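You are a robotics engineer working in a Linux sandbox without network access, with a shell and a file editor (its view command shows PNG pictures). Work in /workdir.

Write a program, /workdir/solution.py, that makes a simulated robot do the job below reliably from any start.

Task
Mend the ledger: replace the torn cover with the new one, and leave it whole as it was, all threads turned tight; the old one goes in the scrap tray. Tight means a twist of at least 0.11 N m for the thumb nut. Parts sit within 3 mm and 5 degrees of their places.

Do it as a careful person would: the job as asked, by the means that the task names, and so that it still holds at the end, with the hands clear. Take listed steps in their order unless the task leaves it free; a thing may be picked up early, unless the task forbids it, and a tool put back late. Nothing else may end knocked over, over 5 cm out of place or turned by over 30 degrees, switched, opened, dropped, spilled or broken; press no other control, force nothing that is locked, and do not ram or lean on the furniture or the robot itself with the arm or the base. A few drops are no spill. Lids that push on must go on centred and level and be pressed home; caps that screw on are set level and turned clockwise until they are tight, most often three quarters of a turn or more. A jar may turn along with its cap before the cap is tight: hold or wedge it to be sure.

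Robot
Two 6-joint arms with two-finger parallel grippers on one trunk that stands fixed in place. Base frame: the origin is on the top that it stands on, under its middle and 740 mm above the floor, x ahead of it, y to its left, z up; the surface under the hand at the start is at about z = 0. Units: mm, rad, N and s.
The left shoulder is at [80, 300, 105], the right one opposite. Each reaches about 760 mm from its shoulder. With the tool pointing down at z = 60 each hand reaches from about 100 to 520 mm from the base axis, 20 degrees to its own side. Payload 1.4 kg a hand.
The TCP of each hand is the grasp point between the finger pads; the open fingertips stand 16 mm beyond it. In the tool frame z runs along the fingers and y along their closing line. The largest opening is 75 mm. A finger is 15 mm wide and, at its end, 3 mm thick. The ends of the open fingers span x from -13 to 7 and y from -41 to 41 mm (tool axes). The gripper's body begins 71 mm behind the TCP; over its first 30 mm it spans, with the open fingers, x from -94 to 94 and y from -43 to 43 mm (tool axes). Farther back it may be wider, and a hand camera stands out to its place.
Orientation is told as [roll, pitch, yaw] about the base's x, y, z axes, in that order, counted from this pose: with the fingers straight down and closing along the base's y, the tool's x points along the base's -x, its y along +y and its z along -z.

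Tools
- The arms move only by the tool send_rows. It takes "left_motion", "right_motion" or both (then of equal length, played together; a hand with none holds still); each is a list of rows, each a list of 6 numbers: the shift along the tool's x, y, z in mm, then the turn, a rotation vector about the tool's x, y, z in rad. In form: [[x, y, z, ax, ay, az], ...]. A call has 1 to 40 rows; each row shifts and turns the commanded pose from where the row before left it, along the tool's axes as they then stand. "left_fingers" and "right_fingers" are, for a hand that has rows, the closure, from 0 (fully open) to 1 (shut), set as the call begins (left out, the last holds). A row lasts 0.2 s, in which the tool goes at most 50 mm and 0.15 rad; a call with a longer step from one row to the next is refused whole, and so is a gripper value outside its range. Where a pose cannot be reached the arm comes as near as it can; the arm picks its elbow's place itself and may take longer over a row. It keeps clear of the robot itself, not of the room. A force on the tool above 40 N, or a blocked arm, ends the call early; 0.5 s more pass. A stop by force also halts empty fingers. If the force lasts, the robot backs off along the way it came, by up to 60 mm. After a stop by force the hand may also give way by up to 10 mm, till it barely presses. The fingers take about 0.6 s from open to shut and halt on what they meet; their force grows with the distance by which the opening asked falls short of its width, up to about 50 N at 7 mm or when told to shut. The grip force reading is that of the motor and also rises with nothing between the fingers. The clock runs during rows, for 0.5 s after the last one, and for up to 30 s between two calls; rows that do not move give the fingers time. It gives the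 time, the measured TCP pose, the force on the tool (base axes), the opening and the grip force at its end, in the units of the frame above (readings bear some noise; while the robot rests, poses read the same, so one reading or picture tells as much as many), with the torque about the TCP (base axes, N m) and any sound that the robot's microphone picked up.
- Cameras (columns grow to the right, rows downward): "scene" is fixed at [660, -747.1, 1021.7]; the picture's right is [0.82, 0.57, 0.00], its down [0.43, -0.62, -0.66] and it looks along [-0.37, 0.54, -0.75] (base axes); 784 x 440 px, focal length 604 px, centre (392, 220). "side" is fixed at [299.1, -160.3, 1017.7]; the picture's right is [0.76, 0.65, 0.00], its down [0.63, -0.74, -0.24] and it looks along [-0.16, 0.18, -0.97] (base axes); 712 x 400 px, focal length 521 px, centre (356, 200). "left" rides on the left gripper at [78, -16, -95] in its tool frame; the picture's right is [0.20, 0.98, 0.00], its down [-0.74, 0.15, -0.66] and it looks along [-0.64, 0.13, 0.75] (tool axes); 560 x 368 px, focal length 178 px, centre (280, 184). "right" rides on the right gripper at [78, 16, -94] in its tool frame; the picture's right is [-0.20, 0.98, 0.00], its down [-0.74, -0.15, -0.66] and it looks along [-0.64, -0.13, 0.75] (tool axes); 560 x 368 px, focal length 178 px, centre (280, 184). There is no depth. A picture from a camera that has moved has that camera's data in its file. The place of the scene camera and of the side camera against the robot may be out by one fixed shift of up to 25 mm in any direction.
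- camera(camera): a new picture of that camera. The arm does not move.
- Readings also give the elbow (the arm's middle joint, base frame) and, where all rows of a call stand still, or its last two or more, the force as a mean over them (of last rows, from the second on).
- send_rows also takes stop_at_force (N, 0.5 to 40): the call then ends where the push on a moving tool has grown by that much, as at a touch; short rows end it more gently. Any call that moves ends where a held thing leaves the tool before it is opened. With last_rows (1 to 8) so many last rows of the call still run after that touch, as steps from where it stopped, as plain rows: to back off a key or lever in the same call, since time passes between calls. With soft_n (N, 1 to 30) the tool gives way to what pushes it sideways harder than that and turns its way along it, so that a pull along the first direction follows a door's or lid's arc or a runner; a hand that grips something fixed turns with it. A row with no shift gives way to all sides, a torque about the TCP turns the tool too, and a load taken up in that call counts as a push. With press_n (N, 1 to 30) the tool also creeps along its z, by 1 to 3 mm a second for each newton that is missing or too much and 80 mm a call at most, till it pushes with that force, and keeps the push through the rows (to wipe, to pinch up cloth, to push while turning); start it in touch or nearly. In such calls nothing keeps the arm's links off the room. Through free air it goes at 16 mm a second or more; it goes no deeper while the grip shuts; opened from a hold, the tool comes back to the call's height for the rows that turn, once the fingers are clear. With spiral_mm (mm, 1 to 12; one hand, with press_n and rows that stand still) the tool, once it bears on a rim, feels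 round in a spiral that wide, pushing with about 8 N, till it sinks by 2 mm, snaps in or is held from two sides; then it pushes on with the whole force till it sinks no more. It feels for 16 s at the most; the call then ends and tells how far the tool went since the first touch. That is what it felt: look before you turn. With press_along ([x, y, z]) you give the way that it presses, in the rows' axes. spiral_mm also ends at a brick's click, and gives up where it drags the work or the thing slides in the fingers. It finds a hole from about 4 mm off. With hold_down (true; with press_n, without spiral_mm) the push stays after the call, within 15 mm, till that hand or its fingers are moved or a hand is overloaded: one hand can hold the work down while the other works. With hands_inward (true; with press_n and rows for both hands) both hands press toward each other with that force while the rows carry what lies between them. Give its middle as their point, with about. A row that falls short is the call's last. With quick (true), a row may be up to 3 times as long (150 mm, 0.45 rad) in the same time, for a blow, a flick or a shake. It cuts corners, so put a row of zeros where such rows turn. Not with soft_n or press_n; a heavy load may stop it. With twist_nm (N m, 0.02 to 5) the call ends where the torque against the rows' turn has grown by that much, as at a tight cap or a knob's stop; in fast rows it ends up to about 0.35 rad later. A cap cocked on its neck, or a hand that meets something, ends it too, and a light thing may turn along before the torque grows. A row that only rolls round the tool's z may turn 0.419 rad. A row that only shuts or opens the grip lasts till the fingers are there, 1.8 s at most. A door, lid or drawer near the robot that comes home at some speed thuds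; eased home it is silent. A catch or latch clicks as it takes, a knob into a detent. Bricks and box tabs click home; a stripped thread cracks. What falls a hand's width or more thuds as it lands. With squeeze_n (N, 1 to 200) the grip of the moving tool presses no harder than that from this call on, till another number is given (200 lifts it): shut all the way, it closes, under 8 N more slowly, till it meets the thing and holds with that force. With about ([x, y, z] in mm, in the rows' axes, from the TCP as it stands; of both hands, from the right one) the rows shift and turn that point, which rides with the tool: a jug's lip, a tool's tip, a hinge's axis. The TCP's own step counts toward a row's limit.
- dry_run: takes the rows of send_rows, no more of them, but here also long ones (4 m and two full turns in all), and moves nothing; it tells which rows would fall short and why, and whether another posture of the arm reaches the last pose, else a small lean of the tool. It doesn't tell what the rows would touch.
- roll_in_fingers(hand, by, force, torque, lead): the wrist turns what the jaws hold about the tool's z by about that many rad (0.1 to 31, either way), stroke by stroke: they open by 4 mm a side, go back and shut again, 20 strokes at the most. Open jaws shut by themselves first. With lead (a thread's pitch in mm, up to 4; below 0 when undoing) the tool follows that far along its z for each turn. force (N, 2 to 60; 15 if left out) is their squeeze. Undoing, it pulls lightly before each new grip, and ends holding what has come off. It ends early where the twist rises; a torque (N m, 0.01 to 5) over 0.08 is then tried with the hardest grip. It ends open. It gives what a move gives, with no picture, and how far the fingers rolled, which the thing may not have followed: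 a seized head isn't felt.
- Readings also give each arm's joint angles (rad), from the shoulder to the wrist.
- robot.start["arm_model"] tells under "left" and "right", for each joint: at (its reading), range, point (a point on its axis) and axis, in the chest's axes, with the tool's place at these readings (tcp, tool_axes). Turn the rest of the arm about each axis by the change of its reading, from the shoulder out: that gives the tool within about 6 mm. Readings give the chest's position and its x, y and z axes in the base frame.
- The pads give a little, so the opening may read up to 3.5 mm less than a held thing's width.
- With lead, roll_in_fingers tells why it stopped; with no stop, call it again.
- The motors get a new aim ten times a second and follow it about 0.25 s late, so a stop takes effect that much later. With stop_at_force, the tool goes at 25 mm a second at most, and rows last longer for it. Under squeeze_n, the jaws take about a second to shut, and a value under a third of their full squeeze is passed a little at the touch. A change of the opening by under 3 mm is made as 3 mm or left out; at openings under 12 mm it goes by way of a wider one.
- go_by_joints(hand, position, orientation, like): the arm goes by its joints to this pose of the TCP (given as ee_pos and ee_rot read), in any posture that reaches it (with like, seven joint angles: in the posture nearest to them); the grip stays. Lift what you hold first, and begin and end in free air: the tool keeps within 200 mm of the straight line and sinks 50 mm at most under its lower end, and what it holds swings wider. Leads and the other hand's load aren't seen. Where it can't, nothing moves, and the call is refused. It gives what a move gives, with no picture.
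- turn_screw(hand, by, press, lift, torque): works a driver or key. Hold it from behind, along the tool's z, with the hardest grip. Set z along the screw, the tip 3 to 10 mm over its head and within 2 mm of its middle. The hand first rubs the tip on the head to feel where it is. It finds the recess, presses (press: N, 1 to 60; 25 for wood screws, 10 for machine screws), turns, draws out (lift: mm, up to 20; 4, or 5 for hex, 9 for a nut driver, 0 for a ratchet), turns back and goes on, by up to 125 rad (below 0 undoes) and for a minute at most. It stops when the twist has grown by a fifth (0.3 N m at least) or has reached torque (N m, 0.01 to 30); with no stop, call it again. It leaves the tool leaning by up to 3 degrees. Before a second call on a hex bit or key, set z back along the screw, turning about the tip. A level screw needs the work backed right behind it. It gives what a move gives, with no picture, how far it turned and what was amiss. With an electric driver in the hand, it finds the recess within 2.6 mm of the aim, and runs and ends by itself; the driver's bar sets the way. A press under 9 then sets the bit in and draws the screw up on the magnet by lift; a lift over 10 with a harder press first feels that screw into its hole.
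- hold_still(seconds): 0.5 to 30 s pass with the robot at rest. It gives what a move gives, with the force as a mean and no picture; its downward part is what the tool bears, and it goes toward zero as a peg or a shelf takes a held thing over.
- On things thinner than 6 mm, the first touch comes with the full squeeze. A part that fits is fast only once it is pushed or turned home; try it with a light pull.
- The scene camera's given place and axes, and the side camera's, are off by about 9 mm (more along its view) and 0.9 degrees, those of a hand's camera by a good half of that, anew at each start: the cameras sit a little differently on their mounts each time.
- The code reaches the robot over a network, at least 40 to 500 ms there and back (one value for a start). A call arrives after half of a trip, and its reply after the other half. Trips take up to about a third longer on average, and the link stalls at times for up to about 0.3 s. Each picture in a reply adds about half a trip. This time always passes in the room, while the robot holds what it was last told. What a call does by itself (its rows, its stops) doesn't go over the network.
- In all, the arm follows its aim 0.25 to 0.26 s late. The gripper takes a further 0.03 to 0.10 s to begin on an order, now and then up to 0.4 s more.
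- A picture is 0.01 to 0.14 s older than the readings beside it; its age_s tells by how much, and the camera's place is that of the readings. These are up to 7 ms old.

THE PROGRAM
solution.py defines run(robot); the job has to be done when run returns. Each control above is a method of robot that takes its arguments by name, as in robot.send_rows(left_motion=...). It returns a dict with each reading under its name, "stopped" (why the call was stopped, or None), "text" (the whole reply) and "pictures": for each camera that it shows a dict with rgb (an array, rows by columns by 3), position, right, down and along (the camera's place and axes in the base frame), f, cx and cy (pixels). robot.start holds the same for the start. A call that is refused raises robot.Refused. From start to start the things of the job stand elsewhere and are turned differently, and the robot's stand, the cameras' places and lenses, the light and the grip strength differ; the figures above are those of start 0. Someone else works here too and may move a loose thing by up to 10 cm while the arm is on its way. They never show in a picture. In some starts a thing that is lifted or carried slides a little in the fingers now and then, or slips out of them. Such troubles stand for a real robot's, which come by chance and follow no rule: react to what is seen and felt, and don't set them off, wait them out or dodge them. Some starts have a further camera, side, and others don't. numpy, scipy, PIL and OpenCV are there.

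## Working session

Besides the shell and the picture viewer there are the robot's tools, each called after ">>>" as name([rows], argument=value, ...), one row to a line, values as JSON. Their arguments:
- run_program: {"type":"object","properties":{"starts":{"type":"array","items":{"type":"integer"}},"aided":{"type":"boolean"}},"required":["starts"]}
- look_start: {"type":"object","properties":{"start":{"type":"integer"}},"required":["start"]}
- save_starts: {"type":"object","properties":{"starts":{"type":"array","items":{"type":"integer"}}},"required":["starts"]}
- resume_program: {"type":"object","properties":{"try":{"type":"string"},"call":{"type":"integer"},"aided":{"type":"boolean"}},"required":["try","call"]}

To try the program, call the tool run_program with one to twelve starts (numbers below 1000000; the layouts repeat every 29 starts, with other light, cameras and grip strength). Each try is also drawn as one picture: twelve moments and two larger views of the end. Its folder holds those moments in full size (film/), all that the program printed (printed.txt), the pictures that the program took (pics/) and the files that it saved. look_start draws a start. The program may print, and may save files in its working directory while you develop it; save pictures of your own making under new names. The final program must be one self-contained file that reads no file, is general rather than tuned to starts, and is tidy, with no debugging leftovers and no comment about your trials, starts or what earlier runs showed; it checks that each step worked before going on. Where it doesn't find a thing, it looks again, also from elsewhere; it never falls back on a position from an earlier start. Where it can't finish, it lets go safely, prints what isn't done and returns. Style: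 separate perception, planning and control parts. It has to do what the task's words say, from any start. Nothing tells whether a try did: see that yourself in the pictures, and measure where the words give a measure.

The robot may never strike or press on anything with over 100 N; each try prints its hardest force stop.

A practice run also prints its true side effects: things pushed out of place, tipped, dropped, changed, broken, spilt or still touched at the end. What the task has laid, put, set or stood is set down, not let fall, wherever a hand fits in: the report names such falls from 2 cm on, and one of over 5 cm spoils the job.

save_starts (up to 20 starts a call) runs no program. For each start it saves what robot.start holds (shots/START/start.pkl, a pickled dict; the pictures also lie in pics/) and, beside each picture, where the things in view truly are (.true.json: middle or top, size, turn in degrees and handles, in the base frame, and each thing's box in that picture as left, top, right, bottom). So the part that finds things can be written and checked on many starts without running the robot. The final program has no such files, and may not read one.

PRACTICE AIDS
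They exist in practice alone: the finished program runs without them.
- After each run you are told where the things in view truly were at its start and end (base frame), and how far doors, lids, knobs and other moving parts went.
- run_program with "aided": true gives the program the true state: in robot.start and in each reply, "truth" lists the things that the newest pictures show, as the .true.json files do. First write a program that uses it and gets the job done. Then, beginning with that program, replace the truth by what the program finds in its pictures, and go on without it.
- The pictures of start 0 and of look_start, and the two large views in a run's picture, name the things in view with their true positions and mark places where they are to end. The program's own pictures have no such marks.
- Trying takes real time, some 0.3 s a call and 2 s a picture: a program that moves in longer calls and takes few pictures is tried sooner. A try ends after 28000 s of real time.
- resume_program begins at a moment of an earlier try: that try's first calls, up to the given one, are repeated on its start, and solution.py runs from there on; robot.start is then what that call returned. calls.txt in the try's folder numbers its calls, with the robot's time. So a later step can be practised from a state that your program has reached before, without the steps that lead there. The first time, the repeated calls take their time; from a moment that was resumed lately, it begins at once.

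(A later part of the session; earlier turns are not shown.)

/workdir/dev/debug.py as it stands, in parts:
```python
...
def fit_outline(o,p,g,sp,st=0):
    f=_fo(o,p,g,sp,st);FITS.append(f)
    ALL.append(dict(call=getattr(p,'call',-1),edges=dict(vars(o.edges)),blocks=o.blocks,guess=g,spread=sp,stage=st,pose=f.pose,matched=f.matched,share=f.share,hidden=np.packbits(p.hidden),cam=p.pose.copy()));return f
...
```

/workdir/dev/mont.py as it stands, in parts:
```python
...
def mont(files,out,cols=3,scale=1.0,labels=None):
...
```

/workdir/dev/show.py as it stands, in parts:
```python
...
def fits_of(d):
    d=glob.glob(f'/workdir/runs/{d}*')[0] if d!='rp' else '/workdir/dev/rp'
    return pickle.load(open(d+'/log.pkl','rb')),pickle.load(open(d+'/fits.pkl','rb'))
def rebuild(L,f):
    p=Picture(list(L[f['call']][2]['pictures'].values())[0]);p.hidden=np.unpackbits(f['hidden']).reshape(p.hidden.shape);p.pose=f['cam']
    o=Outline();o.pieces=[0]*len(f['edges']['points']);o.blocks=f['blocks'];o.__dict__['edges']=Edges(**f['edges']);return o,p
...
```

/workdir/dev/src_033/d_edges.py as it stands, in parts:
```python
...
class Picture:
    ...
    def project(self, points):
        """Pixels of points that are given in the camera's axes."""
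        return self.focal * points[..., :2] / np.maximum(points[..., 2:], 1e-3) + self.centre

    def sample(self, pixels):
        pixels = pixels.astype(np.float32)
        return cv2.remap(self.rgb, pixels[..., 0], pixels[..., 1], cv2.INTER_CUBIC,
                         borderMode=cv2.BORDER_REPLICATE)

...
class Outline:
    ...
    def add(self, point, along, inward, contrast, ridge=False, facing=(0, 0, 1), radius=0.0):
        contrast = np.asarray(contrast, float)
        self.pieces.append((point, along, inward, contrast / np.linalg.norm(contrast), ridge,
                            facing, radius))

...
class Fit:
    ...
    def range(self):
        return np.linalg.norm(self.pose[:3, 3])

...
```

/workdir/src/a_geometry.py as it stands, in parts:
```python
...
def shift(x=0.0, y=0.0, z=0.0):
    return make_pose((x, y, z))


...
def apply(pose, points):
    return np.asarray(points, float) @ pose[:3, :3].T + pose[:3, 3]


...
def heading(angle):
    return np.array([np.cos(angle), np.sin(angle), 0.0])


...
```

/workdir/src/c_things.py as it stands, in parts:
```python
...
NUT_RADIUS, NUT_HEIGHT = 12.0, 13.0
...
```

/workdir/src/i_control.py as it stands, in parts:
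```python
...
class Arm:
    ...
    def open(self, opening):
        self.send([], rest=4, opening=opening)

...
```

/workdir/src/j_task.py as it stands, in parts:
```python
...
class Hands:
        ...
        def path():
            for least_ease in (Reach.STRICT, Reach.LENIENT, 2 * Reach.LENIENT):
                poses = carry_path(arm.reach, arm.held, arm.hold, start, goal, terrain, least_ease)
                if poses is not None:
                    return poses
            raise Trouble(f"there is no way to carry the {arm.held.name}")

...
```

```bash
cd /workdir && grep -n "def shows_hole" -A22 src/d_edges.py; cat dev/show.py; sed -n '300,434p' runs/041_start114/trace.txt | cut -c1-200 | awk 'NR%12==0'; tail -14 runs/041_start114/trace.txt | cut -c1-200;  grep "twist " runs/041_start114/trace.txt | cut -c1-250
```

```text
186:def shows_hole(picture, nut):
187-    """Whether the top face of a nut that has this pose in the camera's axes is dark near its middle."""
188-    points = [[radius * heading(k * np.pi / 6) + (0, 0, NUT_HEIGHT) for k in range(12)]
189-              for radius in (0.5, 2, 3.2, 8)]
190-    *middle, around = picture.sample(picture.project(apply(nut, points))).sum(-1)
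191-    return bool(np.percentile(middle, 5) < 0.65 * np.percentile(around, 20))
192-
193-
194-FIT_STAGES = ((30, (14, 9, 6, 4, 3)), (10, (4, 3, 2)), (4, (1.5, 1.0, 0.7)), (3, (0.7, 0.6, 0.6)))
195-
196-
197-def fit_outline(outline, picture, guess, spread, first_stage=0):
198-    """Draws the outline onto the picture's edges, with ever less tolerance for a miss.
199-
200-    The guess is in the camera's axes; spread tells how far it may be off, as a twist.
201-    """
202-    pose, prior = guess.copy(), np.diag(np.asarray(spread, float) ** -2)
203-    for reach, tolerances in FIT_STAGES[first_stage:]:
204-        edges = outline.seen_from(picture, pose)
205-        if len(edges.points) < 4:
206-            return Fit(guess, guess, np.zeros((6, 6)), 0, 0.0)
207-        normals, places, strength = edge_candidates(picture, edges, pose, reach)
208-        for tolerance in np.repeat(tolerances, 3):
"""show.py DIR call[:k] ... draws the fits made on those calls (best, or k-th)."""
from lib import *
def fits_of(d):
    d=glob.glob(f'/workdir/runs/{d}*')[0] if d!='rp' else '/workdir/dev/rp'
    return pickle.load(open(d+'/log.pkl','rb')),pickle.load(open(d+'/fits.pkl','rb'))
def rebuild(L,f):
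    p=Picture(list(L[f['call']][2]['pictures'].values())[0]);p.hidden=np.unpackbits(f['hidden']).reshape(p.hidden.shape);p.pose=f['cam']
    o=Outline();o.pieces=[0]*len(f['edges']['points']);o.blocks=f['blocks'];o.__dict__['edges']=Edges(**f['edges']);return o,p
if __name__=='__main__':
    L,F=fits_of(sys.argv[1]);ims=[];lab=[];zoom=float(os.environ.get('Z',1)) if (os:=__import__('os')) else 1
    for a in sys.argv[2:]:
        c,*k=a.split(':');fs=[f for f in F if f['call']==int(c)]
        if not fs: im=np.asarray(list(L[int(c)][2]['pictures'].values())[0]['rgb'])[:,:,::-1].copy();ims.append(im[:250] if im.shape[1]==560 else cv2.resize(im,(445,250)));lab.append(a);continue
        f=fs[int(k[0])] if k else max(fs,key=lambda f:f['matched']*f['share']);o,p=rebuild(L,f)
        crop=(0,0,560,250) if zoom==1 else (280-280/zoom,max(0,120-125/zoom),280+280/zoom,max(0,120-125/zoom)+250/zoom)
        ims.append(draw(o,p,f['pose'],zoom*1.0,.9,crop));lab.append(f"{a} {f['matched']}/{f['share']:.2f}")
    mont(ims,'/workdir/view/m.png',3 if len(ims)>4 else 2,1,lab)
385 sight l new cover True  (188.2 -106.4 27.0 y116.0 t0.0) 113/0.98 <195 -105 27 y117 t0>
403   send l {'opening': 0, 'twist_nm': 0.11} (94.3 -76.6 62.7 y-108.9 t0.3) lag [-1.2 0.1 -2.4 | 0.0 -0.3 -0.6] F [-0.2  0.2  0.7] M [-0.08  0.03  0.04] w 22.7 
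423   send l {'opening': 0, 'twist_nm': 0.11} (93.1 -76.0 61.7 y-108.6 t0.2) lag [-0.1 -0.1 -2.1 | 0.1 -0.2 -0.8] F [ 0.4 -2.8  1.9] M [ 0.02 -0.08  0.05] w 23.0 
441 nut on post 42.7 exp 42.7 <325 35 0 y138 t0> <97 -78 43 y75 t0>
461   send l {'opening': 0, 'twist_nm': 0.11} (88.4 -77.7 59.6 y-108.9 t0.1) lag [-0.3 -0.3 -2.2 | -0.0 -0.1 -0.6] F [-1.1 -2.   1.6] M [ 0.04 -0.11  0.03] w 22.7 
481 sight l new cover True  (179.2 -106.5 27.0 y118.3 t0.0) 108/0.97 <186 -105 27 y119 t0>
499   send l {'opening': 0, 'twist_nm': 0.11} (85.2 -79.7 60.9 y-108.8 t0.3) lag [0.1 0.6 -2.7 | 0.1 -0.3 -0.7] F [-1.2  2.   1.3] M [-0.01  0.01  0.03] w 22.9 
519   send l {'opening': 0, 'twist_nm': 0.11} (81.9 -80.7 58.7 y-108.9 t0.2) lag [-0.2 -0.9 -1.8 | 0.2 -0.1 -0.6] F [-0.4  2.3 -0.1] M [-0.09 -0.1   0.03] w 23.0 
537 nut on post 39.8 exp 40.0 <325 35 0 y138 t0> <85 -83 40 y175 t0>
557   send l {'opening': 0, 'twist_nm': 0.11} (77.7 -83.1 58.4 y-108.9 t0.3) lag [-0.9 0.1 -0.4 | 0.1 -0.4 -0.6] F [ 0.4 -2.1  1.1] M [0.02 0.02 0.02] w 22.7 
580 twist 0.23 [0.01, 0.02, -0.02, 0.07, -0.01, -0.1, -0.13, 0.02, 0.12, 0.2, 0.21, 0.27, 0.3] 0.04 h 39.00 <325 35 0 y138 t0> <82 -84 39 y160 t0> <178 -106 0 y122 t0>
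652 nut on post 39.1 exp 39.0 <204 -12 39 y-139 t0> <84 -84 39 y159 t0>
653 STEP check_work at call 653
653 == check_work t=1586
653 == find t=1586 scrap tray
653   reset [-0.7 0.7 2.5 | -0.6 -0.1 -0.3]
656 sight l scrap tray True  (302.4 193.5 0.0 y88.6 t0.0) 70/1.00 <304 196 0 y90 t0>
656 == find t=1593 torn cover
658 sight l torn cover True  (298.5 187.9 4.0 y88.8 t0.0) 145/0.92 <301 190 4 y90 t0>
658 == find t=1595 new cover
661 sight r new cover True  (170.7 -111.8 27.0 y118.9 t0.0) 190/0.97 <180 -108 27 y121 t0>
661 STEP None at call 661
661 == finish t=1602
661 == clear_hands t=1602
662   send r {'opening': 42} (187.8 -84.3 137.7 y59.2 t0.5) lag [-2.8 -0.2 -2.5 | 0.3 -0.2 0.2] F [0.48 0.38 0.45] M [ 0.03  0.   -0.02] w 40.3 
580 twist 0.23 [0.01, 0.02, -0.02, 0.07, -0.01, -0.1, -0.13, 0.02, 0.12, 0.2, 0.21, 0.27, 0.3] 0.04 h 39.00 <325 35 0 y138 t0> <82 -84 39 y160 t0> <178 -106 0 y122 t0>
650 twist 0.2 [0.0, 0.06, 0.0, -0.03, 0.01, -0.04, -0.05, -0.04, 0.03, 0.09, 0.19, 0.22, 0.23] 0.02 h 39.00 <204 -12 39 y-139 t0> <84 -84 39 y159 t0> <180 -107 0 y121 t0>
```

```bash
cd /workdir && cat src/f_calibration.py; sed -n 1,140p src/d_edges.py
```

```text
# =====================================================================================
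# Perception, third part: learning from the pictures where the hands truly are
# =====================================================================================

class Calibration:
    """Fits each arm's joint offsets, sag, camera mount and footing to all sightings so far.

    A sighting is of the hand's own fingers or of a landmark: a thing that lies flat at a known
    height and has not moved since it was first seen.
    """

    SAG = np.radians([0.0, 0.1, 0.25, 0.85, 0.85, 0.0])     # a joint's usual give per N m
    SPREAD = np.r_[[0.035] * 6, np.radians([1e-3, 0.15, 0.15, 0.3, 0.3, 1e-3]),
                   (2.8, 2.8, 6.0), [0.005] * 3, (14.0, 4.0, 2.0), (0.005, 0.012, 1e-4)]
    COUNT = len(SPREAD)
    PLAY = 0.0012                                           # what no fit explains, a joint

    def __init__(self, start, chains):
        self.chains = chains
        self.values = {side: np.zeros(self.COUNT) for side in chains}
        self.mounts = {}
        for side in chains:
            mount = inverse(read_pose(start, side)) @ Picture(start["pictures"][side]).pose
            mount[:3, 3] = (77.8, -16.15 if side == "left" else 16.15, -94.9)
            self.mounts[side] = mount
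        self.landmarks, self.sightings = [], []
        self.covariance = {side: np.diag(self.SPREAD ** 2) for side in chains}

    def bend(self, side, angles):
        """True less read joint angles."""
        values = self.values[side]
        return values[:6] + (self.SAG + values[6:12]) * self.chains[side].weight_torques(angles)

    def footing(self, side):
        """From the arm's own frame to the true one."""
        foot, values = self.chains[side].foot, self.values[side]
        return make_pose(foot + values[18:21], values[21:24]) @ make_pose(-foot)

    def tool(self, side, angles):
        return self.footing(side) @ self.chains[side].forward(angles + self.bend(side, angles))

    def angles(self, side, tool, guess=None):
        """The joint angles that are read when the tool truly has this pose, or None."""
        angles = self.chains[side].solve(inverse(self.footing(side)) @ tool, guess)
        return None if angles is None else angles - self.bend(side, angles)

    def mount(self, side):
        values = self.values[side]
        return self.mounts[side] @ make_pose(values[12:15], values[15:18])

    def slopes(self, side, angles, pose):
        """How a thing seen at this pose shifts, in its own axes, with each of an arm's values."""
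        chain = self.chains[side]
        tool, axes, points = chain.links(angles + self.bend(side, angles))
        to_thing = inverse(pose) @ self.footing(side)
        joints = adjoint(to_thing) @ np.r_[np.cross(points, axes).T, axes.T]
        return np.c_[joints, joints * chain.weight_torques(angles),
                     adjoint(to_thing @ tool @ self.mount(side)),
                     adjoint(to_thing @ make_pose(chain.foot))]

    def doubt(self, side, angles, pose):
        """How far a thing seen at this pose may truly be off, as a twist in its axes."""
        slopes = self.slopes(side, angles, pose)
        variance = np.diag(slopes @ self.covariance[side] @ slopes.T)
        return np.sqrt(variance + (slopes[:, :6] ** 2).sum(1) * self.PLAY ** 2)

    def new_landmark(self, pose):
        self.landmarks.append(pose.copy())
        return len(self.landmarks) - 1

    @property
    def oddness(self):
        return sum(((values / self.SPREAD) ** 2).sum() for values in self.values.values())

    def add(self, side, angles, fit, landmark=None):
        """Takes a sighting in, unless only most unlikely values would explain it."""
        noise = 0.3 * np.linalg.inv(fit.weight + np.diag([1e-3] * 3 + [50.0] * 3))
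        noise += np.diag([0.15 ** 2] * 3 + [0.001 ** 2] * 3)
        if landmark is not None:
            joints = self.slopes(side, angles, self.landmarks[landmark])[:, :6]
            noise += joints @ joints.T * self.PLAY ** 2
        whiten = np.linalg.inv(np.linalg.cholesky(noise))
        oddness, before = self.oddness, copy.deepcopy((self.values, self.landmarks, self.covariance))
        self.sightings.append((side, angles, fit.free_pose, whiten, landmark))
        for _ in range(4 if len(self.sightings) < 16 else 2):
            self.improve()
        if self.oddness > oddness + 35:
            self.sightings.pop()
            self.values, self.landmarks, self.covariance = before

    def improve(self):
        """One Gauss-Newton step, in which sightings that disagree with the rest count less."""
        columns = {side: slice(self.COUNT * k, self.COUNT * (k + 1))
                   for k, side in enumerate(self.chains)}
        size = 2 * self.COUNT + 3 * len(self.landmarks)
        weight, pull = np.eye(size) * 1e-6, np.zeros(size)
        for side, own in columns.items():
            weight[own, own] = np.diag(self.SPREAD ** -2)
            pull[own] = -self.values[side] / self.SPREAD ** 2
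        misses, slopes = zip(*(self.linearise(sighting, columns, size) for sighting in self.sightings))
        misses, slopes = np.array(misses), np.array(slopes)
        trust = np.ones(len(misses))
        for _ in range(4):
            total = weight + np.einsum("k,kij,kil->jl", trust, slopes, slopes, optimize=True)
            step = np.linalg.solve(total, pull - np.einsum("k,kij,ki->j", trust, slopes, misses))
            trust = 1 / (1 + ((misses + slopes @ step) ** 2).sum(1) / 25)
        covariance = np.linalg.inv(total)
        for side, own in columns.items():
            self.values[side] += step[own]
            self.covariance[side] = covariance[own, own]
        for k, (x, y, yaw) in enumerate(step[2 * self.COUNT:].reshape(-1, 3)):
            self.landmarks[k] = self.landmarks[k] @ flat_pose(x, y, 0, yaw)

    def linearise(self, sighting, columns, size):
        side, angles, seen, whiten, landmark = sighting
        slopes = np.zeros((6, size))
        if landmark is None:
            miss = twist_of(self.mount(side) @ seen)
            slopes[:, columns[side]][:, 12:18] = adjoint(self.mount(side))
        else:
            pose = self.landmarks[landmark]
            miss = twist_of(inverse(pose) @ self.tool(side, angles) @ self.mount(side) @ seen)
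            slopes[:, columns[side]] = self.slopes(side, angles, pose)
            slopes[[0, 1, 5], 2 * self.COUNT + 3 * landmark + np.arange(3)] = -1
        return whiten @ miss, whiten @ slopes


# =====================================================================================
# Perception, first part: fitting the outline of a thing to a picture
# =====================================================================================

class Picture:
    """A picture, its lens, its camera's pose and a mask of what is known to be in the way."""

    def __init__(self, data):
        self.rgb = np.asarray(data["rgb"], np.float32)
        self.focal = data["f"]
        self.centre = np.array([data["cx"], data["cy"]]) - 0.5
        axes = np.array([data["right"], data["down"], data["along"]]).T
        self.pose = make_pose(data["position"], Rotation.from_matrix(axes).as_rotvec())
        self.hidden = np.zeros(self.rgb.shape[:2], np.uint8)

    @cached_property
    def chroma(self):
        """The logarithms of red and of blue over green, less the cast that shows on the table."""
        light = np.log(cv2.blur(self.rgb, (2, 2)) + 8)
        chroma = light[..., [0, 2]] - light[..., [1]]
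        table = chroma[np.linalg.norm(chroma - TINTS["green"][0], axis=2) < 0.13]
        if len(table) > 2000:
            chroma -= np.median(table, axis=0) - TINTS["green"][0]
        return chroma

    def project(self, points):
        """Pixels of points that are given in the camera's axes."""
        return self.focal * points[..., :2] / np.maximum(points[..., 2:], 1e-3) + self.centre

    def sample(self, pixels):
        pixels = pixels.astype(np.float32)
        return cv2.remap(self.rgb, pixels[..., 0], pixels[..., 1], cv2.INTER_CUBIC,
                         borderMode=cv2.BORDER_REPLICATE)

    def shows(self, points):
        """Which of these points, in the camera's axes, lie in the open part of the picture."""
        pixels = self.project(points)
        size = np.array(self.hidden.shape[::-1])
        inside = (points[..., 2] > 20) & ((pixels > 3) & (pixels < size - 4)).all(-1)
        cells = np.clip(pixels, 0, size - 1).astype(int)
        return inside & (self.hidden[cells[..., 1], cells[..., 0]] == 0)

    def hide(self, points, grow=2):
        """Masks the convex body round these points, which are given in the camera's axes."""
        points = points[points[:, 2] > 10]
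        if len(points) >= 3:
            hull = cv2.convexHull(np.clip(self.project(points), -4000, 4000).astype(np.int32))
            cv2.fillConvexPoly(self.hidden, hull, 1)
            cv2.polylines(self.hidden, [hull], True, 1, 2 * grow + 1)


@dataclass
class Edges:
    """Short pieces of edge in a thing's own axes."""
    points: np.ndarray
    along: np.ndarray       # each piece from end to end
    inward: np.ndarray      # toward the side that has the stated contrast
    contrast: np.ndarray    # the colour of that side less the other's
    ridge: np.ndarray       # thin lines rather than steps
    facing: np.ndarray      # a piece is seen only from this side
    radius: np.ndarray      # not 0: the flank of a cylinder round the piece

    def __getitem__(self, which):
        return Edges(*(values[which] for values in vars(self).values()))


class Outline:
    """The edges of a thing, and the solid blocks of it that may hide some of them."""

    def __init__(self):
        self.pieces, self.blocks = [], []

    def add(self, point, along, inward, contrast, ridge=False, facing=(0, 0, 1), radius=0.0):
        contrast = np.asarray(contrast, float)
        self.pieces.append((point, along, inward, contrast / np.linalg.norm(contrast), ridge,
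                            facing, radius))

    def line(self, start, end, inward, contrast, step=7.0, **kind):
        start, end = np.array(start, float), np.array(end, float)
        count = max(1, round(np.linalg.norm(end - start) / step))
        for k in range(count):
            self.add(start + (end - start) * (k + 0.5) / count, (end - start) / count, inward,
                     contrast, **kind)

    def ring(self, centre, radius, contrast, count=16, half=0):
        """A level circle: all of it, or just its half near the eye (1) or far from it (-1)."""
        for angle in np.arange(count) * 2 * np.pi / count:
            self.add(centre + radius * heading(angle), heading(angle + np.pi / 2) * radius * 0.2,
                     -heading(angle), contrast,
                     facing=half * (heading(angle) - (0, 0, 0.15)) if half else (0, 0, 1))

    def flanks(self, start, end, radius, contrast, count):
        """Both sides of a cylinder round this line, wherever they show."""
        for side, k in itertools.product((-1, 1), range(count)):
            self.add(start + (end - start) * (k + 0.5) / count, (end - start) / count, (0, 0, 0), contrast,
                     radius=side * radius)

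    @cached_property
    def edges(self):
        return Edges(*(np.array(values, float) for values in zip(*self.pieces)))

    def seen_from(self, picture, pose):
        """The edges that show when the thing has this pose in the camera's axes."""
        eye = inverse(pose)[:3, 3]
        edges = self.edges[np.arange(len(self.pieces))]
        across = np.cross(edges.along, eye - edges.points)
        across /= np.linalg.norm(across, axis=1, keepdims=True) + 1e-9
        edges.points += across * edges.radius[:, None]
        edges.inward -= across * np.sign(edges.radius)[:, None]
        sight = eye - edges.points + 1e-9
        keep = (sight * edges.facing).sum(1) > 0.02 * np.linalg.norm(sight, axis=1)
        for low, high in self.blocks:
            first = (np.array(low) + 0.3 - edges.points) / sight
            second = (np.array(high) - 0.3 - edges.points) / sight
            enter, leave = np.minimum(first, second).max(1), np.maximum(first, second).min(1)
            keep &= (leave <= enter) | (enter <= 0)
        return edges[keep & picture.shows(apply(pose, edges.points))]


@dataclass
class Fit:
    pose: np.ndarray        # of the thing in the camera's axes, held toward the guess
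    free_pose: np.ndarray   # the same by the picture alone
    weight: np.ndarray      # the picture's information on a twist in the thing's axes
    matched: int
    share: float            # of the edges in view, those that were found

    @property
    def is_firm(self):
        """Whether edges were found in enough directions to fix the thing's place."""
        firmness = np.linalg.eigvalsh(self.weight[:2, :2])
        return self.matched * firmness[0] > 2 * firmness.sum()

    @property
    def range(self):
        return np.linalg.norm(self.pose[:3, 3])

    @property
```

```bash
cd /workdir/dev && cat > holes.py <<'E'
"""Hole measure for all upright-nut sightings in some runs."""
from show import *
import re,os
def measure(p,X):
    pts=[[r*heading(k*np.pi/6)+(0,0,NUT_HEIGHT) for k in range(12)] for r in(0.5,2,3.2,8)]
    v=p.sample(p.project(apply(X,pts))).sum(-1);return np.percentile(v[:3],5)/np.percentile(v[3],20)
rows=[];ims=[];lab=[]
for run in sys.argv[1:]:
    for d in sorted(glob.glob(f'/workdir/runs/{run}*')):
        if not os.path.exists(d+'/fits.pkl'): continue
        L,F=fits_of(os.path.basename(d))
        for l in open(d+'/trace.txt'):
            m=re.match(r' *(\d+) sight . thumb nut True (HOLE)? ',l)
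            if not m or 'SIDE' in l: continue
            c=int(m[1]);fs=[f for f in F if f['call']==c and len(f['edges']['points'])==48]
            if not fs: continue
            f=max(fs,key=lambda f:f['matched']*f['share']);o,p=rebuild(L,f);v=measure(p,f['pose']);rows.append(v)
            if v<.8:
                print(os.path.basename(d),c,'%.2f'%v,l.strip()[-50:])
                u,w=p.project(apply(f['pose'],(0,0,13))).astype(int);im=np.pad(p.rgb,((30,30),(30,30),(0,0)))[w:w+60,u:u+60,::-1].astype(np.uint8)
                ims.append(cv2.resize(im,None,fx=4,fy=4,interpolation=cv2.INTER_CUBIC));lab.append('%s %d %.2f'%(d[-7:],c,v))
print(len(rows),np.percentile(rows,[1,5,20,50]))
mont(ims[:24],'/workdir/view/m.png',6,1,lab[:24])
E
python holes.py 041 037 036 02
```

```text
041_start114 294 0.18 0.22 17/1.00 <325 35 0 y138 t0> <213 54 0 y174 t0>
041_start89 310 0.79  24/1.00 <451 205 0 y111 t0> <202 191 39 y-159 t0>
041_start91 302 0.77 ) 23/1.00 <428 156 0 y113 t0> <221 89 39 y-136 t0>
036_start43 294 0.78  22/1.00 <457 143 0 y161 t0> <138 151 39 y-159 t0>
026_start6 4 0.13 b nut True HOLE (440.3 88.7 0.0 y5.2 t0.0) 22/1.00
026_start6 6 0.11 b nut True HOLE (439.7 89.1 0.0 y5.2 t0.0) 23/1.00
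026_start6 22 0.22  22/1.00 <453 89 0 y-144 t180> <394 129 0 y147 t0>
026_start6 26 0.20  22/1.00 <453 89 0 y-144 t180> <394 129 0 y147 t0>
026_start6 28 0.17  22/1.00 <453 89 0 y-144 t180> <394 129 0 y147 t0>
026_start6 49 0.24  23/1.00 <451 89 0 y-100 t180> <394 129 0 y147 t0>
026_start6 53 0.14  23/1.00 <451 89 0 y-100 t180> <394 129 0 y147 t0>
026_start6 55 0.07  23/1.00 <451 89 0 y-100 t180> <394 129 0 y147 t0>
026_start6 70 0.20 b nut True HOLE (439.5 89.6 0.0 y5.7 t0.0) 22/1.00
026_start6 74 0.15 b nut True HOLE (440.2 88.8 0.0 y5.7 t0.0) 22/1.00
026_start6 76 0.09 b nut True HOLE (440.2 89.2 0.0 y5.7 t0.0) 23/1.00
026_start6 90 0.18 ) 22/1.00 <453 89 0 y-30 t180> <394 129 0 y147 t0>
026_start6 94 0.16 ) 22/1.00 <453 89 0 y-30 t180> <394 129 0 y147 t0>
026_start6 96 0.16 ) 22/1.00 <453 89 0 y-30 t180> <394 129 0 y147 t0>
026_start6 113 0.15 0) 23/1.00 <450 87 0 y-6 t180> <394 129 0 y147 t0>
026_start6 116 0.11 0) 22/1.00 <450 87 0 y-6 t180> <394 129 0 y147 t0>
026_start6 119 0.15 0) 23/1.00 <450 87 0 y-6 t180> <394 129 0 y147 t0>
026_start6 125 0.22 0) 22/1.00 <450 87 0 y-6 t180> <394 129 0 y147 t0>
026_start6 128 0.18 0) 23/1.00 <450 87 0 y-6 t180> <394 129 0 y147 t0>
026_start6 131 0.17 0) 23/1.00 <450 87 0 y-6 t180> <394 129 0 y147 t0>
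026_start6 146 0.20 0) 22/1.00 <453 90 0 y30 t180> <394 129 0 y147 t0>
026_start6 150 0.11 0) 22/1.00 <453 90 0 y30 t180> <394 129 0 y147 t0>
026_start6 152 0.14 0) 22/0.96 <453 90 0 y30 t180> <394 129 0 y147 t0>
026_start6 171 0.22 b nut True HOLE (438.1 89.5 0.0 y5.5 t0.0) 22/1.00
026_start6 175 0.17 b nut True HOLE (438.7 88.6 0.0 y5.5 t0.0) 22/1.00
026_start6 177 0.12 b nut True HOLE (438.8 88.9 0.0 y5.5 t0.0) 23/1.00
026_start6 192 0.22 ) 22/1.00 <455 89 0 y100 t180> <394 129 0 y147 t0>
026_start6 196 0.25 ) 24/1.00 <455 89 0 y100 t180> <394 129 0 y147 t0>
026_start6 198 0.32 ) 24/1.00 <455 89 0 y100 t180> <394 129 0 y147 t0>
373 [0.11 0.18 0.94 1.04]
```

View /workdir/view/m.png

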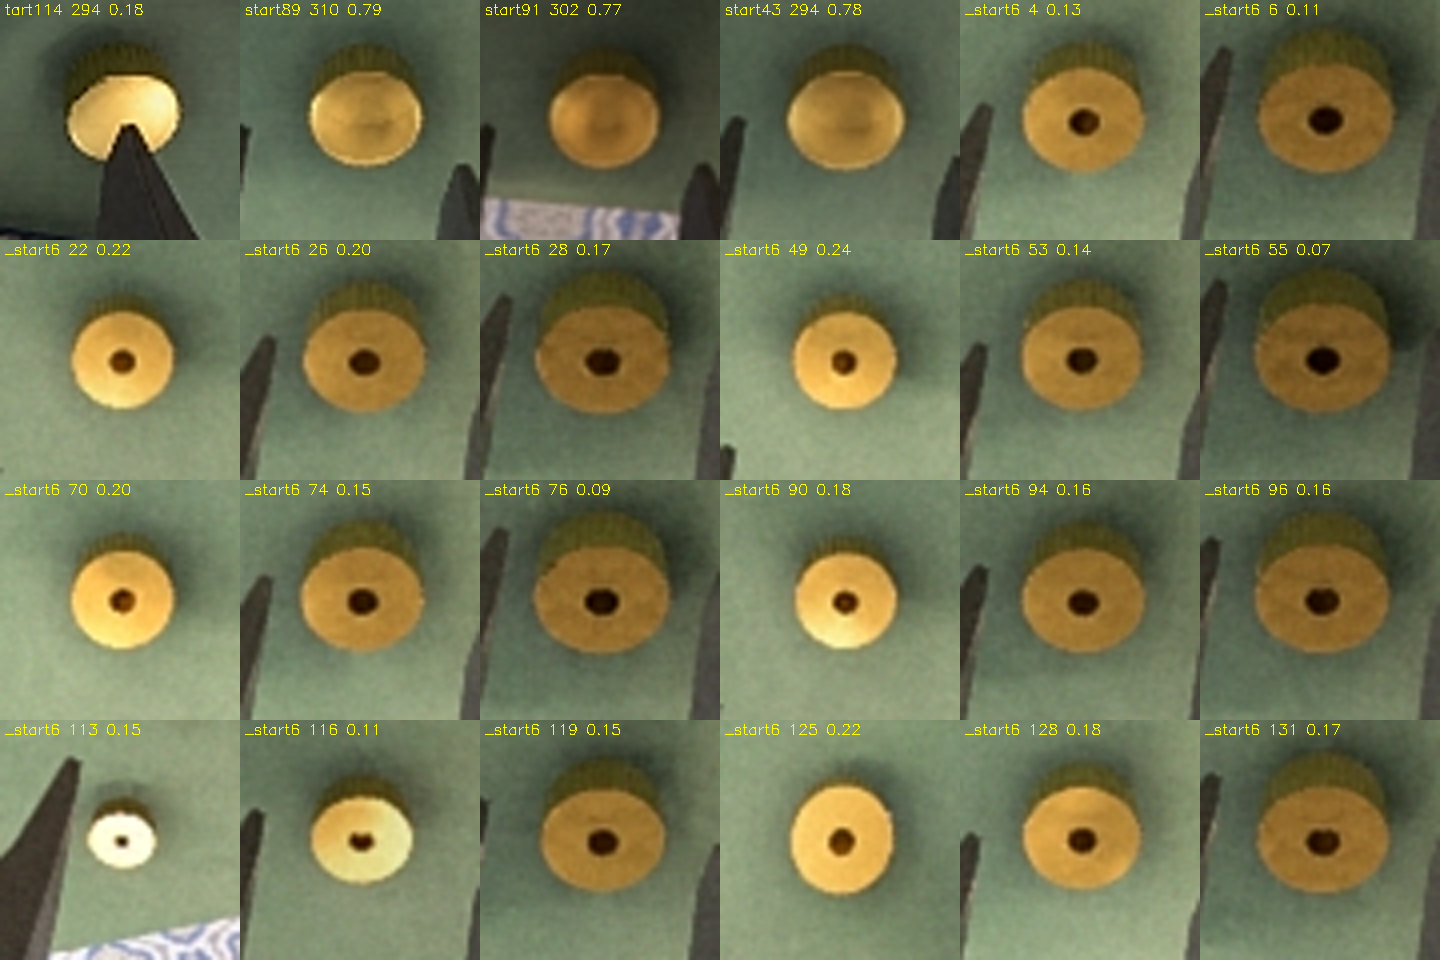

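```bash
cd /workdir && sed -n '1,28p;132,150p;176,230p' runs/041_start114/trace.txt | grep -E "sight|STEP|plan" | cut -c1-170
```

```text
  0 STEP survey at call 0
  2 sight l torn cover False   30/0.38 47/0.39 
  2 sight l new cover False    
  4 sight l torn cover False   68/0.65 77/0.55 30/0.29 38/0.27 
  4 sight l new cover False   72/0.79 96/0.73 
  6 sight l torn cover False   91/0.53 99/0.51 
  6 sight l new cover False    
  8 sight l torn cover False   62/0.45 75/0.47 
  8 sight l new cover False    
 10 sight l torn cover False   52/0.27 42/0.31 81/0.37 64/0.30 
 10 sight l new cover False    
 13 sight r torn cover False    
 13 sight r new cover True  (228.3 -369.0 0.0 y90.9 t0.0) 136/1.00 67/0.43 <253 -378 0 y93 t0>
 15 sight r torn cover True  (174.3 -98.3 27.0 y115.1 t0.0) 127/0.98 99/0.63 <198 -104 27 y118 t0>
 15 sight r new cover True  (229.1 -379.3 0.0 y93.0 t0.0) 70/1.00 <253 -378 0 y93 t0>
 17 sight r torn cover True  (176.7 -106.1 27.0 y117.8 t0.0) 178/0.98 <198 -104 27 y118 t0>
 17 sight r new cover False   27/1.00 
 19 sight r torn cover True  (177.1 -105.4 27.0 y117.6 t0.0) 184/1.00 <198 -104 27 y118 t0>
 19 sight r new cover False   93/0.77 93/0.77 80/0.41 35/0.56 39/0.42 
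 21 sight r torn cover True  (176.6 -107.1 27.0 y117.7 t0.0) 156/0.98 <198 -104 27 y118 t0>
 21 sight r new cover True  (229.0 -379.9 0.0 y92.7 t0.0) 187/0.99 <253 -378 0 y93 t0>
 22 sight l scrap tray True  (288.3 192.6 0.0 y90.6 t0.0) 40/1.00 40/1.00 41/1.00 41/1.00 40/1.00 40/1.00 40/1.00 40/1.00 39/1.00 2/0.04 2/0.04 2/0.04 0/0.00 0/0.00 0/0.0
 22 sight l scrap tray True  (292.7 206.8 0.0 y89.6 t0.0) 78/1.00 <305 195 0 y90 t0>
 22 sight l scrap tray True  (291.2 206.8 0.0 y88.2 t0.0) 26/1.00 <305 195 0 y90 t0>
 22 sight l scrap tray True  (288.2 209.2 0.0 y87.2 t0.0) 40/1.00 <305 195 0 y90 t0>
 22 sight l scrap tray True  (289.2 200.9 0.0 y89.9 t0.0) 80/1.00 <305 195 0 y90 t0>
 22 STEP take_nut_off at call 22
164 STEP take_nut_off at call 164
168 sight l torn cover False   84/0.47 80/0.42 98/0.55 
170 sight l torn cover True  (207.5 -96.0 27.0 y117.1 t0.0) 170/0.98 <199 -102 27 y117 t0>
172 sight l torn cover False   85/0.57 85/0.58 97/0.54 
174 sight l torn cover True  (206.9 -98.8 27.0 y117.3 t0.0) 106/0.98 <199 -102 27 y117 t0>
176 sight l torn cover True  (206.3 -98.2 27.0 y117.4 t0.0) 105/0.98 <199 -102 27 y117 t0>
179 sight l torn cover True  (205.1 -98.4 27.0 y117.2 t0.0) 101/0.95 <199 -102 27 y117 t0>
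185 sight l torn cover True  (203.9 -98.8 27.0 y117.2 t0.0) 103/0.97 <199 -102 27 y117 t0>
224 sight l thumb nut True  (329.7 38.7 0.0 y-44.2 t0.0) 24/1.00 <325 35 0 y138 t0> <213 54 0 y174 t0>
224 STEP scrap_torn_cover at call 224
227 sight l scrap tray True  (306.6 197.3 0.0 y90.1 t0.0) 71/1.00 <305 195 0 y90 t0>
227 plan ('left', '-90', '(306.6 193.3 4.0 y90.1 t0.0)', True) 0.2s
230 sight l torn cover True  (206.8 -96.4 27.0 y117.9 t0.0) 154/0.98 <199 -102 27 y118 t0>
232 sight l torn cover True  (208.8 -94.3 27.0 y118.4 t0.0) 147/0.94 <199 -102 27 y118 t0>
244 sight l scrap tray True  (302.5 198.0 0.0 y90.2 t0.0) 25/1.00 <305 195 0 y90 t0>
251 sight l torn cover True  (304.8 192.1 4.0 y89.5 t0.0) 135/0.93 <301 191 4 y89 t0>
251 STEP fit_new_cover at call 251
254 sight r ledger True  (175.3 -104.4 0.0 y116.8 t0.0) 81/1.00 <199 -102 0 y118 t0>
254 plan ('right', '-90', '(175.3 -104.4 27.0 y116.8 t0.0)', True) 0.1s
257 sight r new cover True  (225.7 -380.6 0.0 y92.8 t0.0) 172/0.98 <253 -378 0 y93 t0>
260 sight r new cover True  (225.9 -380.8 0.0 y92.8 t0.0) 160/1.00 <253 -378 0 y93 t0>
271 sight r ledger True  (175.1 -105.7 0.0 y117.0 t0.0) 44/1.00 <199 -102 0 y118 t0>
290 sight r new cover True  (175.3 -105.5 27.0 y116.8 t0.0) 159/0.99 <199 -103 27 y117 t0>
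290 STEP put_nut_on at call 290
```

```bash
cd /workdir && cat > dev/frames.py <<'E'
import re,glob,sys,os,pickle,numpy as np
for run in sys.argv[1:]:
    for d in sorted(glob.glob(f'/workdir/runs/{run}*')):
        E={'l':[],'r':[]};sv={'l':'','r':''};first=[]
        for l in open(d+'/trace.txt'):
            m=re.match(r' *(\d+) sight (.) (torn cover|new cover|ledger|scrap tray) True +\(([-\d.]+) ([-\d.]+).*<([-\d.]+) ([-\d.]+) ',l)
            if not m: continue
            e=(float(m[4])-float(m[6]),float(m[5])-float(m[7]))
            if int(m[1])<=22 and 'cover' in m[3]: sv[m[2]]+=m[3][0]
            if int(m[1])>34: E[m[2]].append(e)
        L,R=(np.median(E[h],0) if E[h] else np.zeros(2)*np.nan for h in'lr');A=np.array(E['l']+E['r'])
        print(os.path.basename(d),int(d.split('start')[1])%29,'L %s R %s'%(sv['l'],sv['r']),L.round(),R.round(),'diff %.0f'%np.linalg.norm(L-R),'range',np.ptp(A,axis=0).round())
E
python dev/frames.py 033 036 037 041 | column -t
```

```text
bash: column: command not found
Exception ignored on flushing sys.stdout:
BrokenPipeError: [Errno 32] Broken pipe
```

```bash
cd /workdir && python dev/frames.py 033 036 037 041
```

```text
033_start28 28 L tttt R ntntntntn [-4.  1.] [-0.  1.] diff 4 range [8. 2.]
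033_start29 0 L tnttnt R ntntntntn [11.  3.] [13.  3.] diff 2 range [5. 3.]
033_start30 1 L tttt R ntntntntn [-15.   0.] [-13.   2.] diff 3 range [8. 4.]
033_start31 2 L tntntntn R tntntntn [-10.  -3.] [-12.  -3.] diff 2 range [5. 2.]
033_start32 3 L tttnt R ntntnttn [10. -1.] [ 6. -1.] diff 4 range [7. 2.]
033_start33 4 L tttnt R ntntntntn [-6.  4.] [-3.  4.] diff 3 range [7. 3.]
033_start34 5 L ttt R ntntntntn [-10.  -1.] [-11.  -1.] diff 1 range [4. 2.]
033_start35 6 L tnttntn R ntntnttn [-13.   1.] [-13.   1.] diff 1 range [ 32. 241.]
033_start36 7 L nttnt R ntntntntn [-2.  1.] [-4.  0.] diff 1 range [4. 4.]
033_start37 8 L tttntn R ntntntntn [-7. -0.] [-12.  -1.] diff 4 range [8. 2.]
033_start38 9 L tttt R ntntntntn [-18.   6.] [-13.   6.] diff 5 range [13.  3.]
033_start39 10 L tntntntn R ntntntntn [1. 3.] [nan nan] diff nan range [4. 3.]
036_start40 11 L tttnt R ntntnttn [ 9. -3.] [ 7. -3.] diff 2 range [5. 2.]
036_start41 12 L tttt R ntntntntn [-2.  1.] [3. 3.] diff 6 range [11.  5.]
036_start42 13 L tttt R ntntntntn [0. 2.] [2. 3.] diff 2 range [8. 3.]
036_start43 14 L tntntntn R ntntntntn [-8. -1.] [-11.  -4.] diff 4 range [7. 4.]
036_start44 15 L tnttntn R ntntntntn [ 8. -0.] [7. 0.] diff 2 range [4. 3.]
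036_start45 16 L tnttntn R ntntntntn [-4. -2.] [-5. -2.] diff 1 range [3. 3.]
036_start46 17 L tttt R ntntntntn [1. 1.] [4. 2.] diff 3 range [6. 2.]
036_start47 18 L tntntntn R ntntntntn [-5.  6.] [0. 7.] diff 5 range [11.  3.]
036_start48 19 L tnttnt R ntntntntn [-11.   3.] [-7.  2.] diff 3 range [8. 4.]
036_start49 20 L tttntn R ntntntntn [-0. -1.] [-5. -1.] diff 5 range [10.  3.]
036_start50 21 L ttntntntn R tntntntn [-14.   3.] [-10.   3.] diff 3 range [8. 4.]
036_start51 22 L tttnt R ntntntntn [1. 3.] [3. 3.] diff 2 range [8. 2.]
037_start52 23 L tttnt R ntntntntn [1. 2.] [-1.  1.] diff 2 range [6. 3.]
037_start53 24 L tttt R ntntntntn [-4.  6.] [1. 6.] diff 5 range [12.  3.]
037_start54 25 L tttt R ntntntntn [-2.  3.] [2. 4.] diff 4 range [13.  4.]
037_start55 26 L tttt R ntntntntn [-8.  5.] [-3.  3.] diff 5 range [12.  4.]
037_start56 27 L t R ntnttntn [-9. -4.] [-15.  -4.] diff 5 range [12.  3.]
037_start57 28 L tnttt R ntntntntn [-5.  2.] [-1.  2.] diff 4 range [8. 2.]
037_start58 0 L tntntnt R ntntntntn [12.  4.] [13.  4.] diff 1 range [4. 2.]
037_start59 1 L tttt R ntntntntn [-16.   1.] [-14.   2.] diff 3 range [7. 4.]
037_start60 2 L ttntntntn R ntntntntn [-12.  -2.] [-13.  -3.] diff 2 range [4. 3.]
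037_start61 3 L tttnt R ntntnttn [11. -1.] [ 7. -1.] diff 4 range [8. 3.]
037_start62 4 L tttnt R ntntntntn [-6.  4.] [-3.  4.] diff 4 range [8. 3.]
037_start63 5 L tt R ntntnttn [-10.  -0.] [-10.  -1.] diff 1 range [6. 3.]
041_start100 13 L tttt R ntntntntn [0. 2.] [2. 2.] diff 2 range [7. 3.]
041_start108 21 L ttntntntn R nntntn [-14.   3.] [-10.   2.] diff 4 range [8. 4.]
041_start109 22 L tttnt R ntntntntn [1. 3.] [4. 4.] diff 3 range [8. 3.]
041_start110 23 L tnttnt R ntntntntn [0. 2.] [-2.  1.] diff 3 range [6. 4.]
041_start114 27 L  R ntntttn [-7. -1.] [-23.  -2.] diff 16 range [37. 12.]
041_start88 1 L tttt R ntntntntn [-16.   1.] [-14.   2.] diff 3 range [8. 4.]
041_start89 2 L ttntntntn R ntntntntn [-12.  -3.] [-13.  -3.] diff 1 range [4. 3.]
041_start90 3 L tnttnt R ntntnttn [10. -1.] [ 7. -1.] diff 3 range [7. 3.]
041_start91 4 L tttnt R ntntntntn [-6.  4.] [-2.  4.] diff 4 range [7. 2.]
041_start92 5 L ttt R ntntntntn [-9. -2.] [-11.  -2.] diff 1 range [4. 2.]
041_start93 6 L tnttnt R ntntntntn [-14.   1.] [-14.   1.] diff 1 range [2. 2.]
041_start96 9 L tttt R ntntntntn [-16.   6.] [-11.   6.] diff 5 range [14.  3.]
```

```bash
cd /workdir/dev && python show.py 041_start114 4 6 8 168 170 172
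```

```text
(no output)
```

View /workdir/view/m.png

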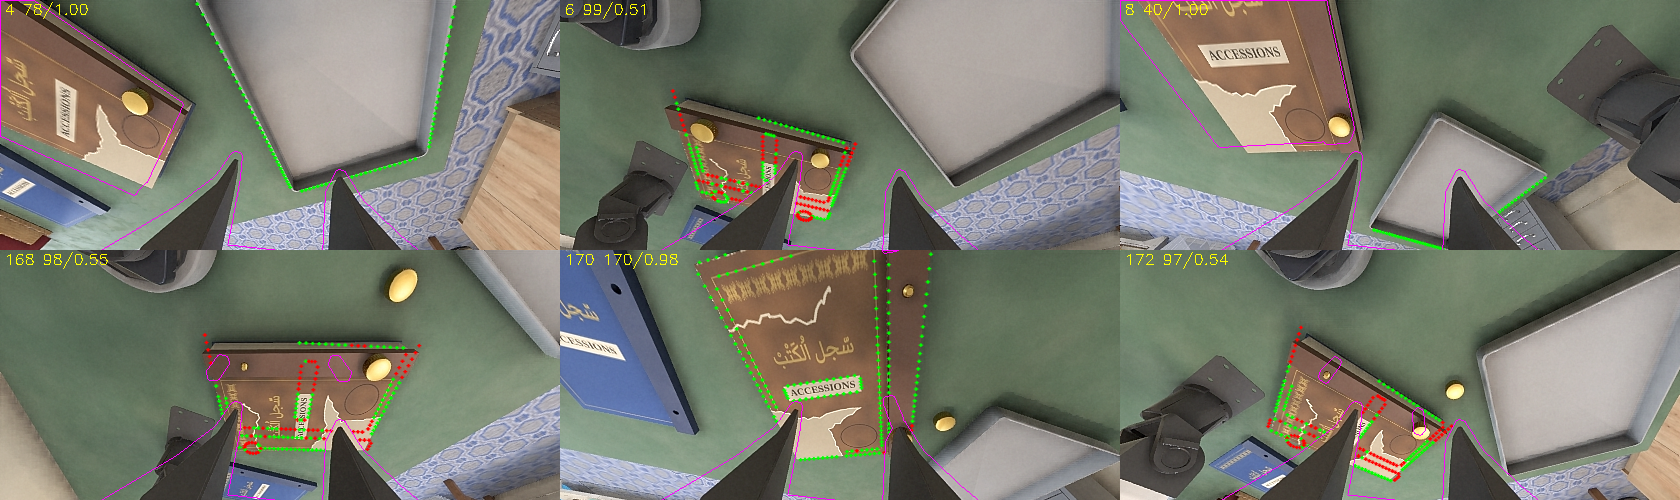

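```bash
cd /workdir/dev && cat > shifts.py <<'E'
from show import *
import re,os
from collections import Counter
tot=Counter();n=0
for run in sys.argv[1:]:
  for d in sorted(glob.glob(f'/workdir/runs/{run}*')):
    L,F=fits_of(os.path.basename(d))
    for l in open(d+'/trace.txt'):
        m=re.match(r' *(\d+) sight . (torn|new) cover False +(\d.*)',l)
        if not m: continue
        c=int(m[1]);marks=m[3].split();fs=[f for f in F if f['call']==c and len(f['edges']['points'])>150 and '%d/%.2f'%(f['matched'],f['share']) in marks and f['spread'][0]>14]
        ok=set();info=''
        for f in fs:
            o,p=rebuild(L,f)
            for x,y in itertools.product((-20,0,20),(-20,0,20)):
                g=fit_outline(o,p,f['guess']@shift(x,y),f['spread'],0)
                if g.share>.85 and g.matched>=40 and g.is_firm and g.range<490: ok.add((x,y));info='%d/%.2f r%.0f'%(g.matched,g.share,g.range)
        n+=1;tot.update(ok)
        if ok: print(os.path.basename(d),c,m[2],marks,info,sorted(ok),flush=True)
print(n,tot)
E
timeout 560 python shifts.py 041_start114 041_start88 041_start92 041_start96 041_start108 037_start56
```

```text
041_start114 4 torn ['68/0.65', '77/0.55', '30/0.29', '38/0.27'] 104/1.00 r340 [(-20, -20), (-20, 0)]
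041_start114 6 torn ['91/0.53', '99/0.51'] 147/0.97 r305 [(-20, -20), (-20, 0)]
041_start114 8 torn ['62/0.45', '75/0.47'] 117/0.98 r264 [(-20, -20), (-20, 0)]
041_start114 168 torn ['84/0.47', '80/0.42', '98/0.55'] 147/0.97 r253 [(-20, -20), (-20, 0), (0, -20)]
041_start114 172 torn ['85/0.57', '85/0.58', '97/0.54'] 135/0.99 r289 [(-20, -20), (-20, 0), (-20, 20)]
041_start92 6 torn ['60/0.47', '59/0.35', '62/0.49'] 97/0.98 r310 [(-20, 0), (-20, 20)]
041_start108 15 torn ['95/0.72', '88/0.50', '58/0.49', '11/0.44', '12/0.33'] 130/0.97 r390 [(-20, 0), (20, -20), (20, 0)]
037_start56 4 torn ['68/0.65', '77/0.54', '27/0.23', '28/0.29'] 104/1.00 r346 [(-20, 0)]
037_start56 6 torn ['87/0.53', '93/0.49'] 139/0.98 r308 [(-20, -20), (-20, 0)]
29 Counter({(-20, 0): 9, (-20, -20): 6, (-20, 20): 2, (0, -20): 1, (20, 0): 1, (20, -20): 1})
```

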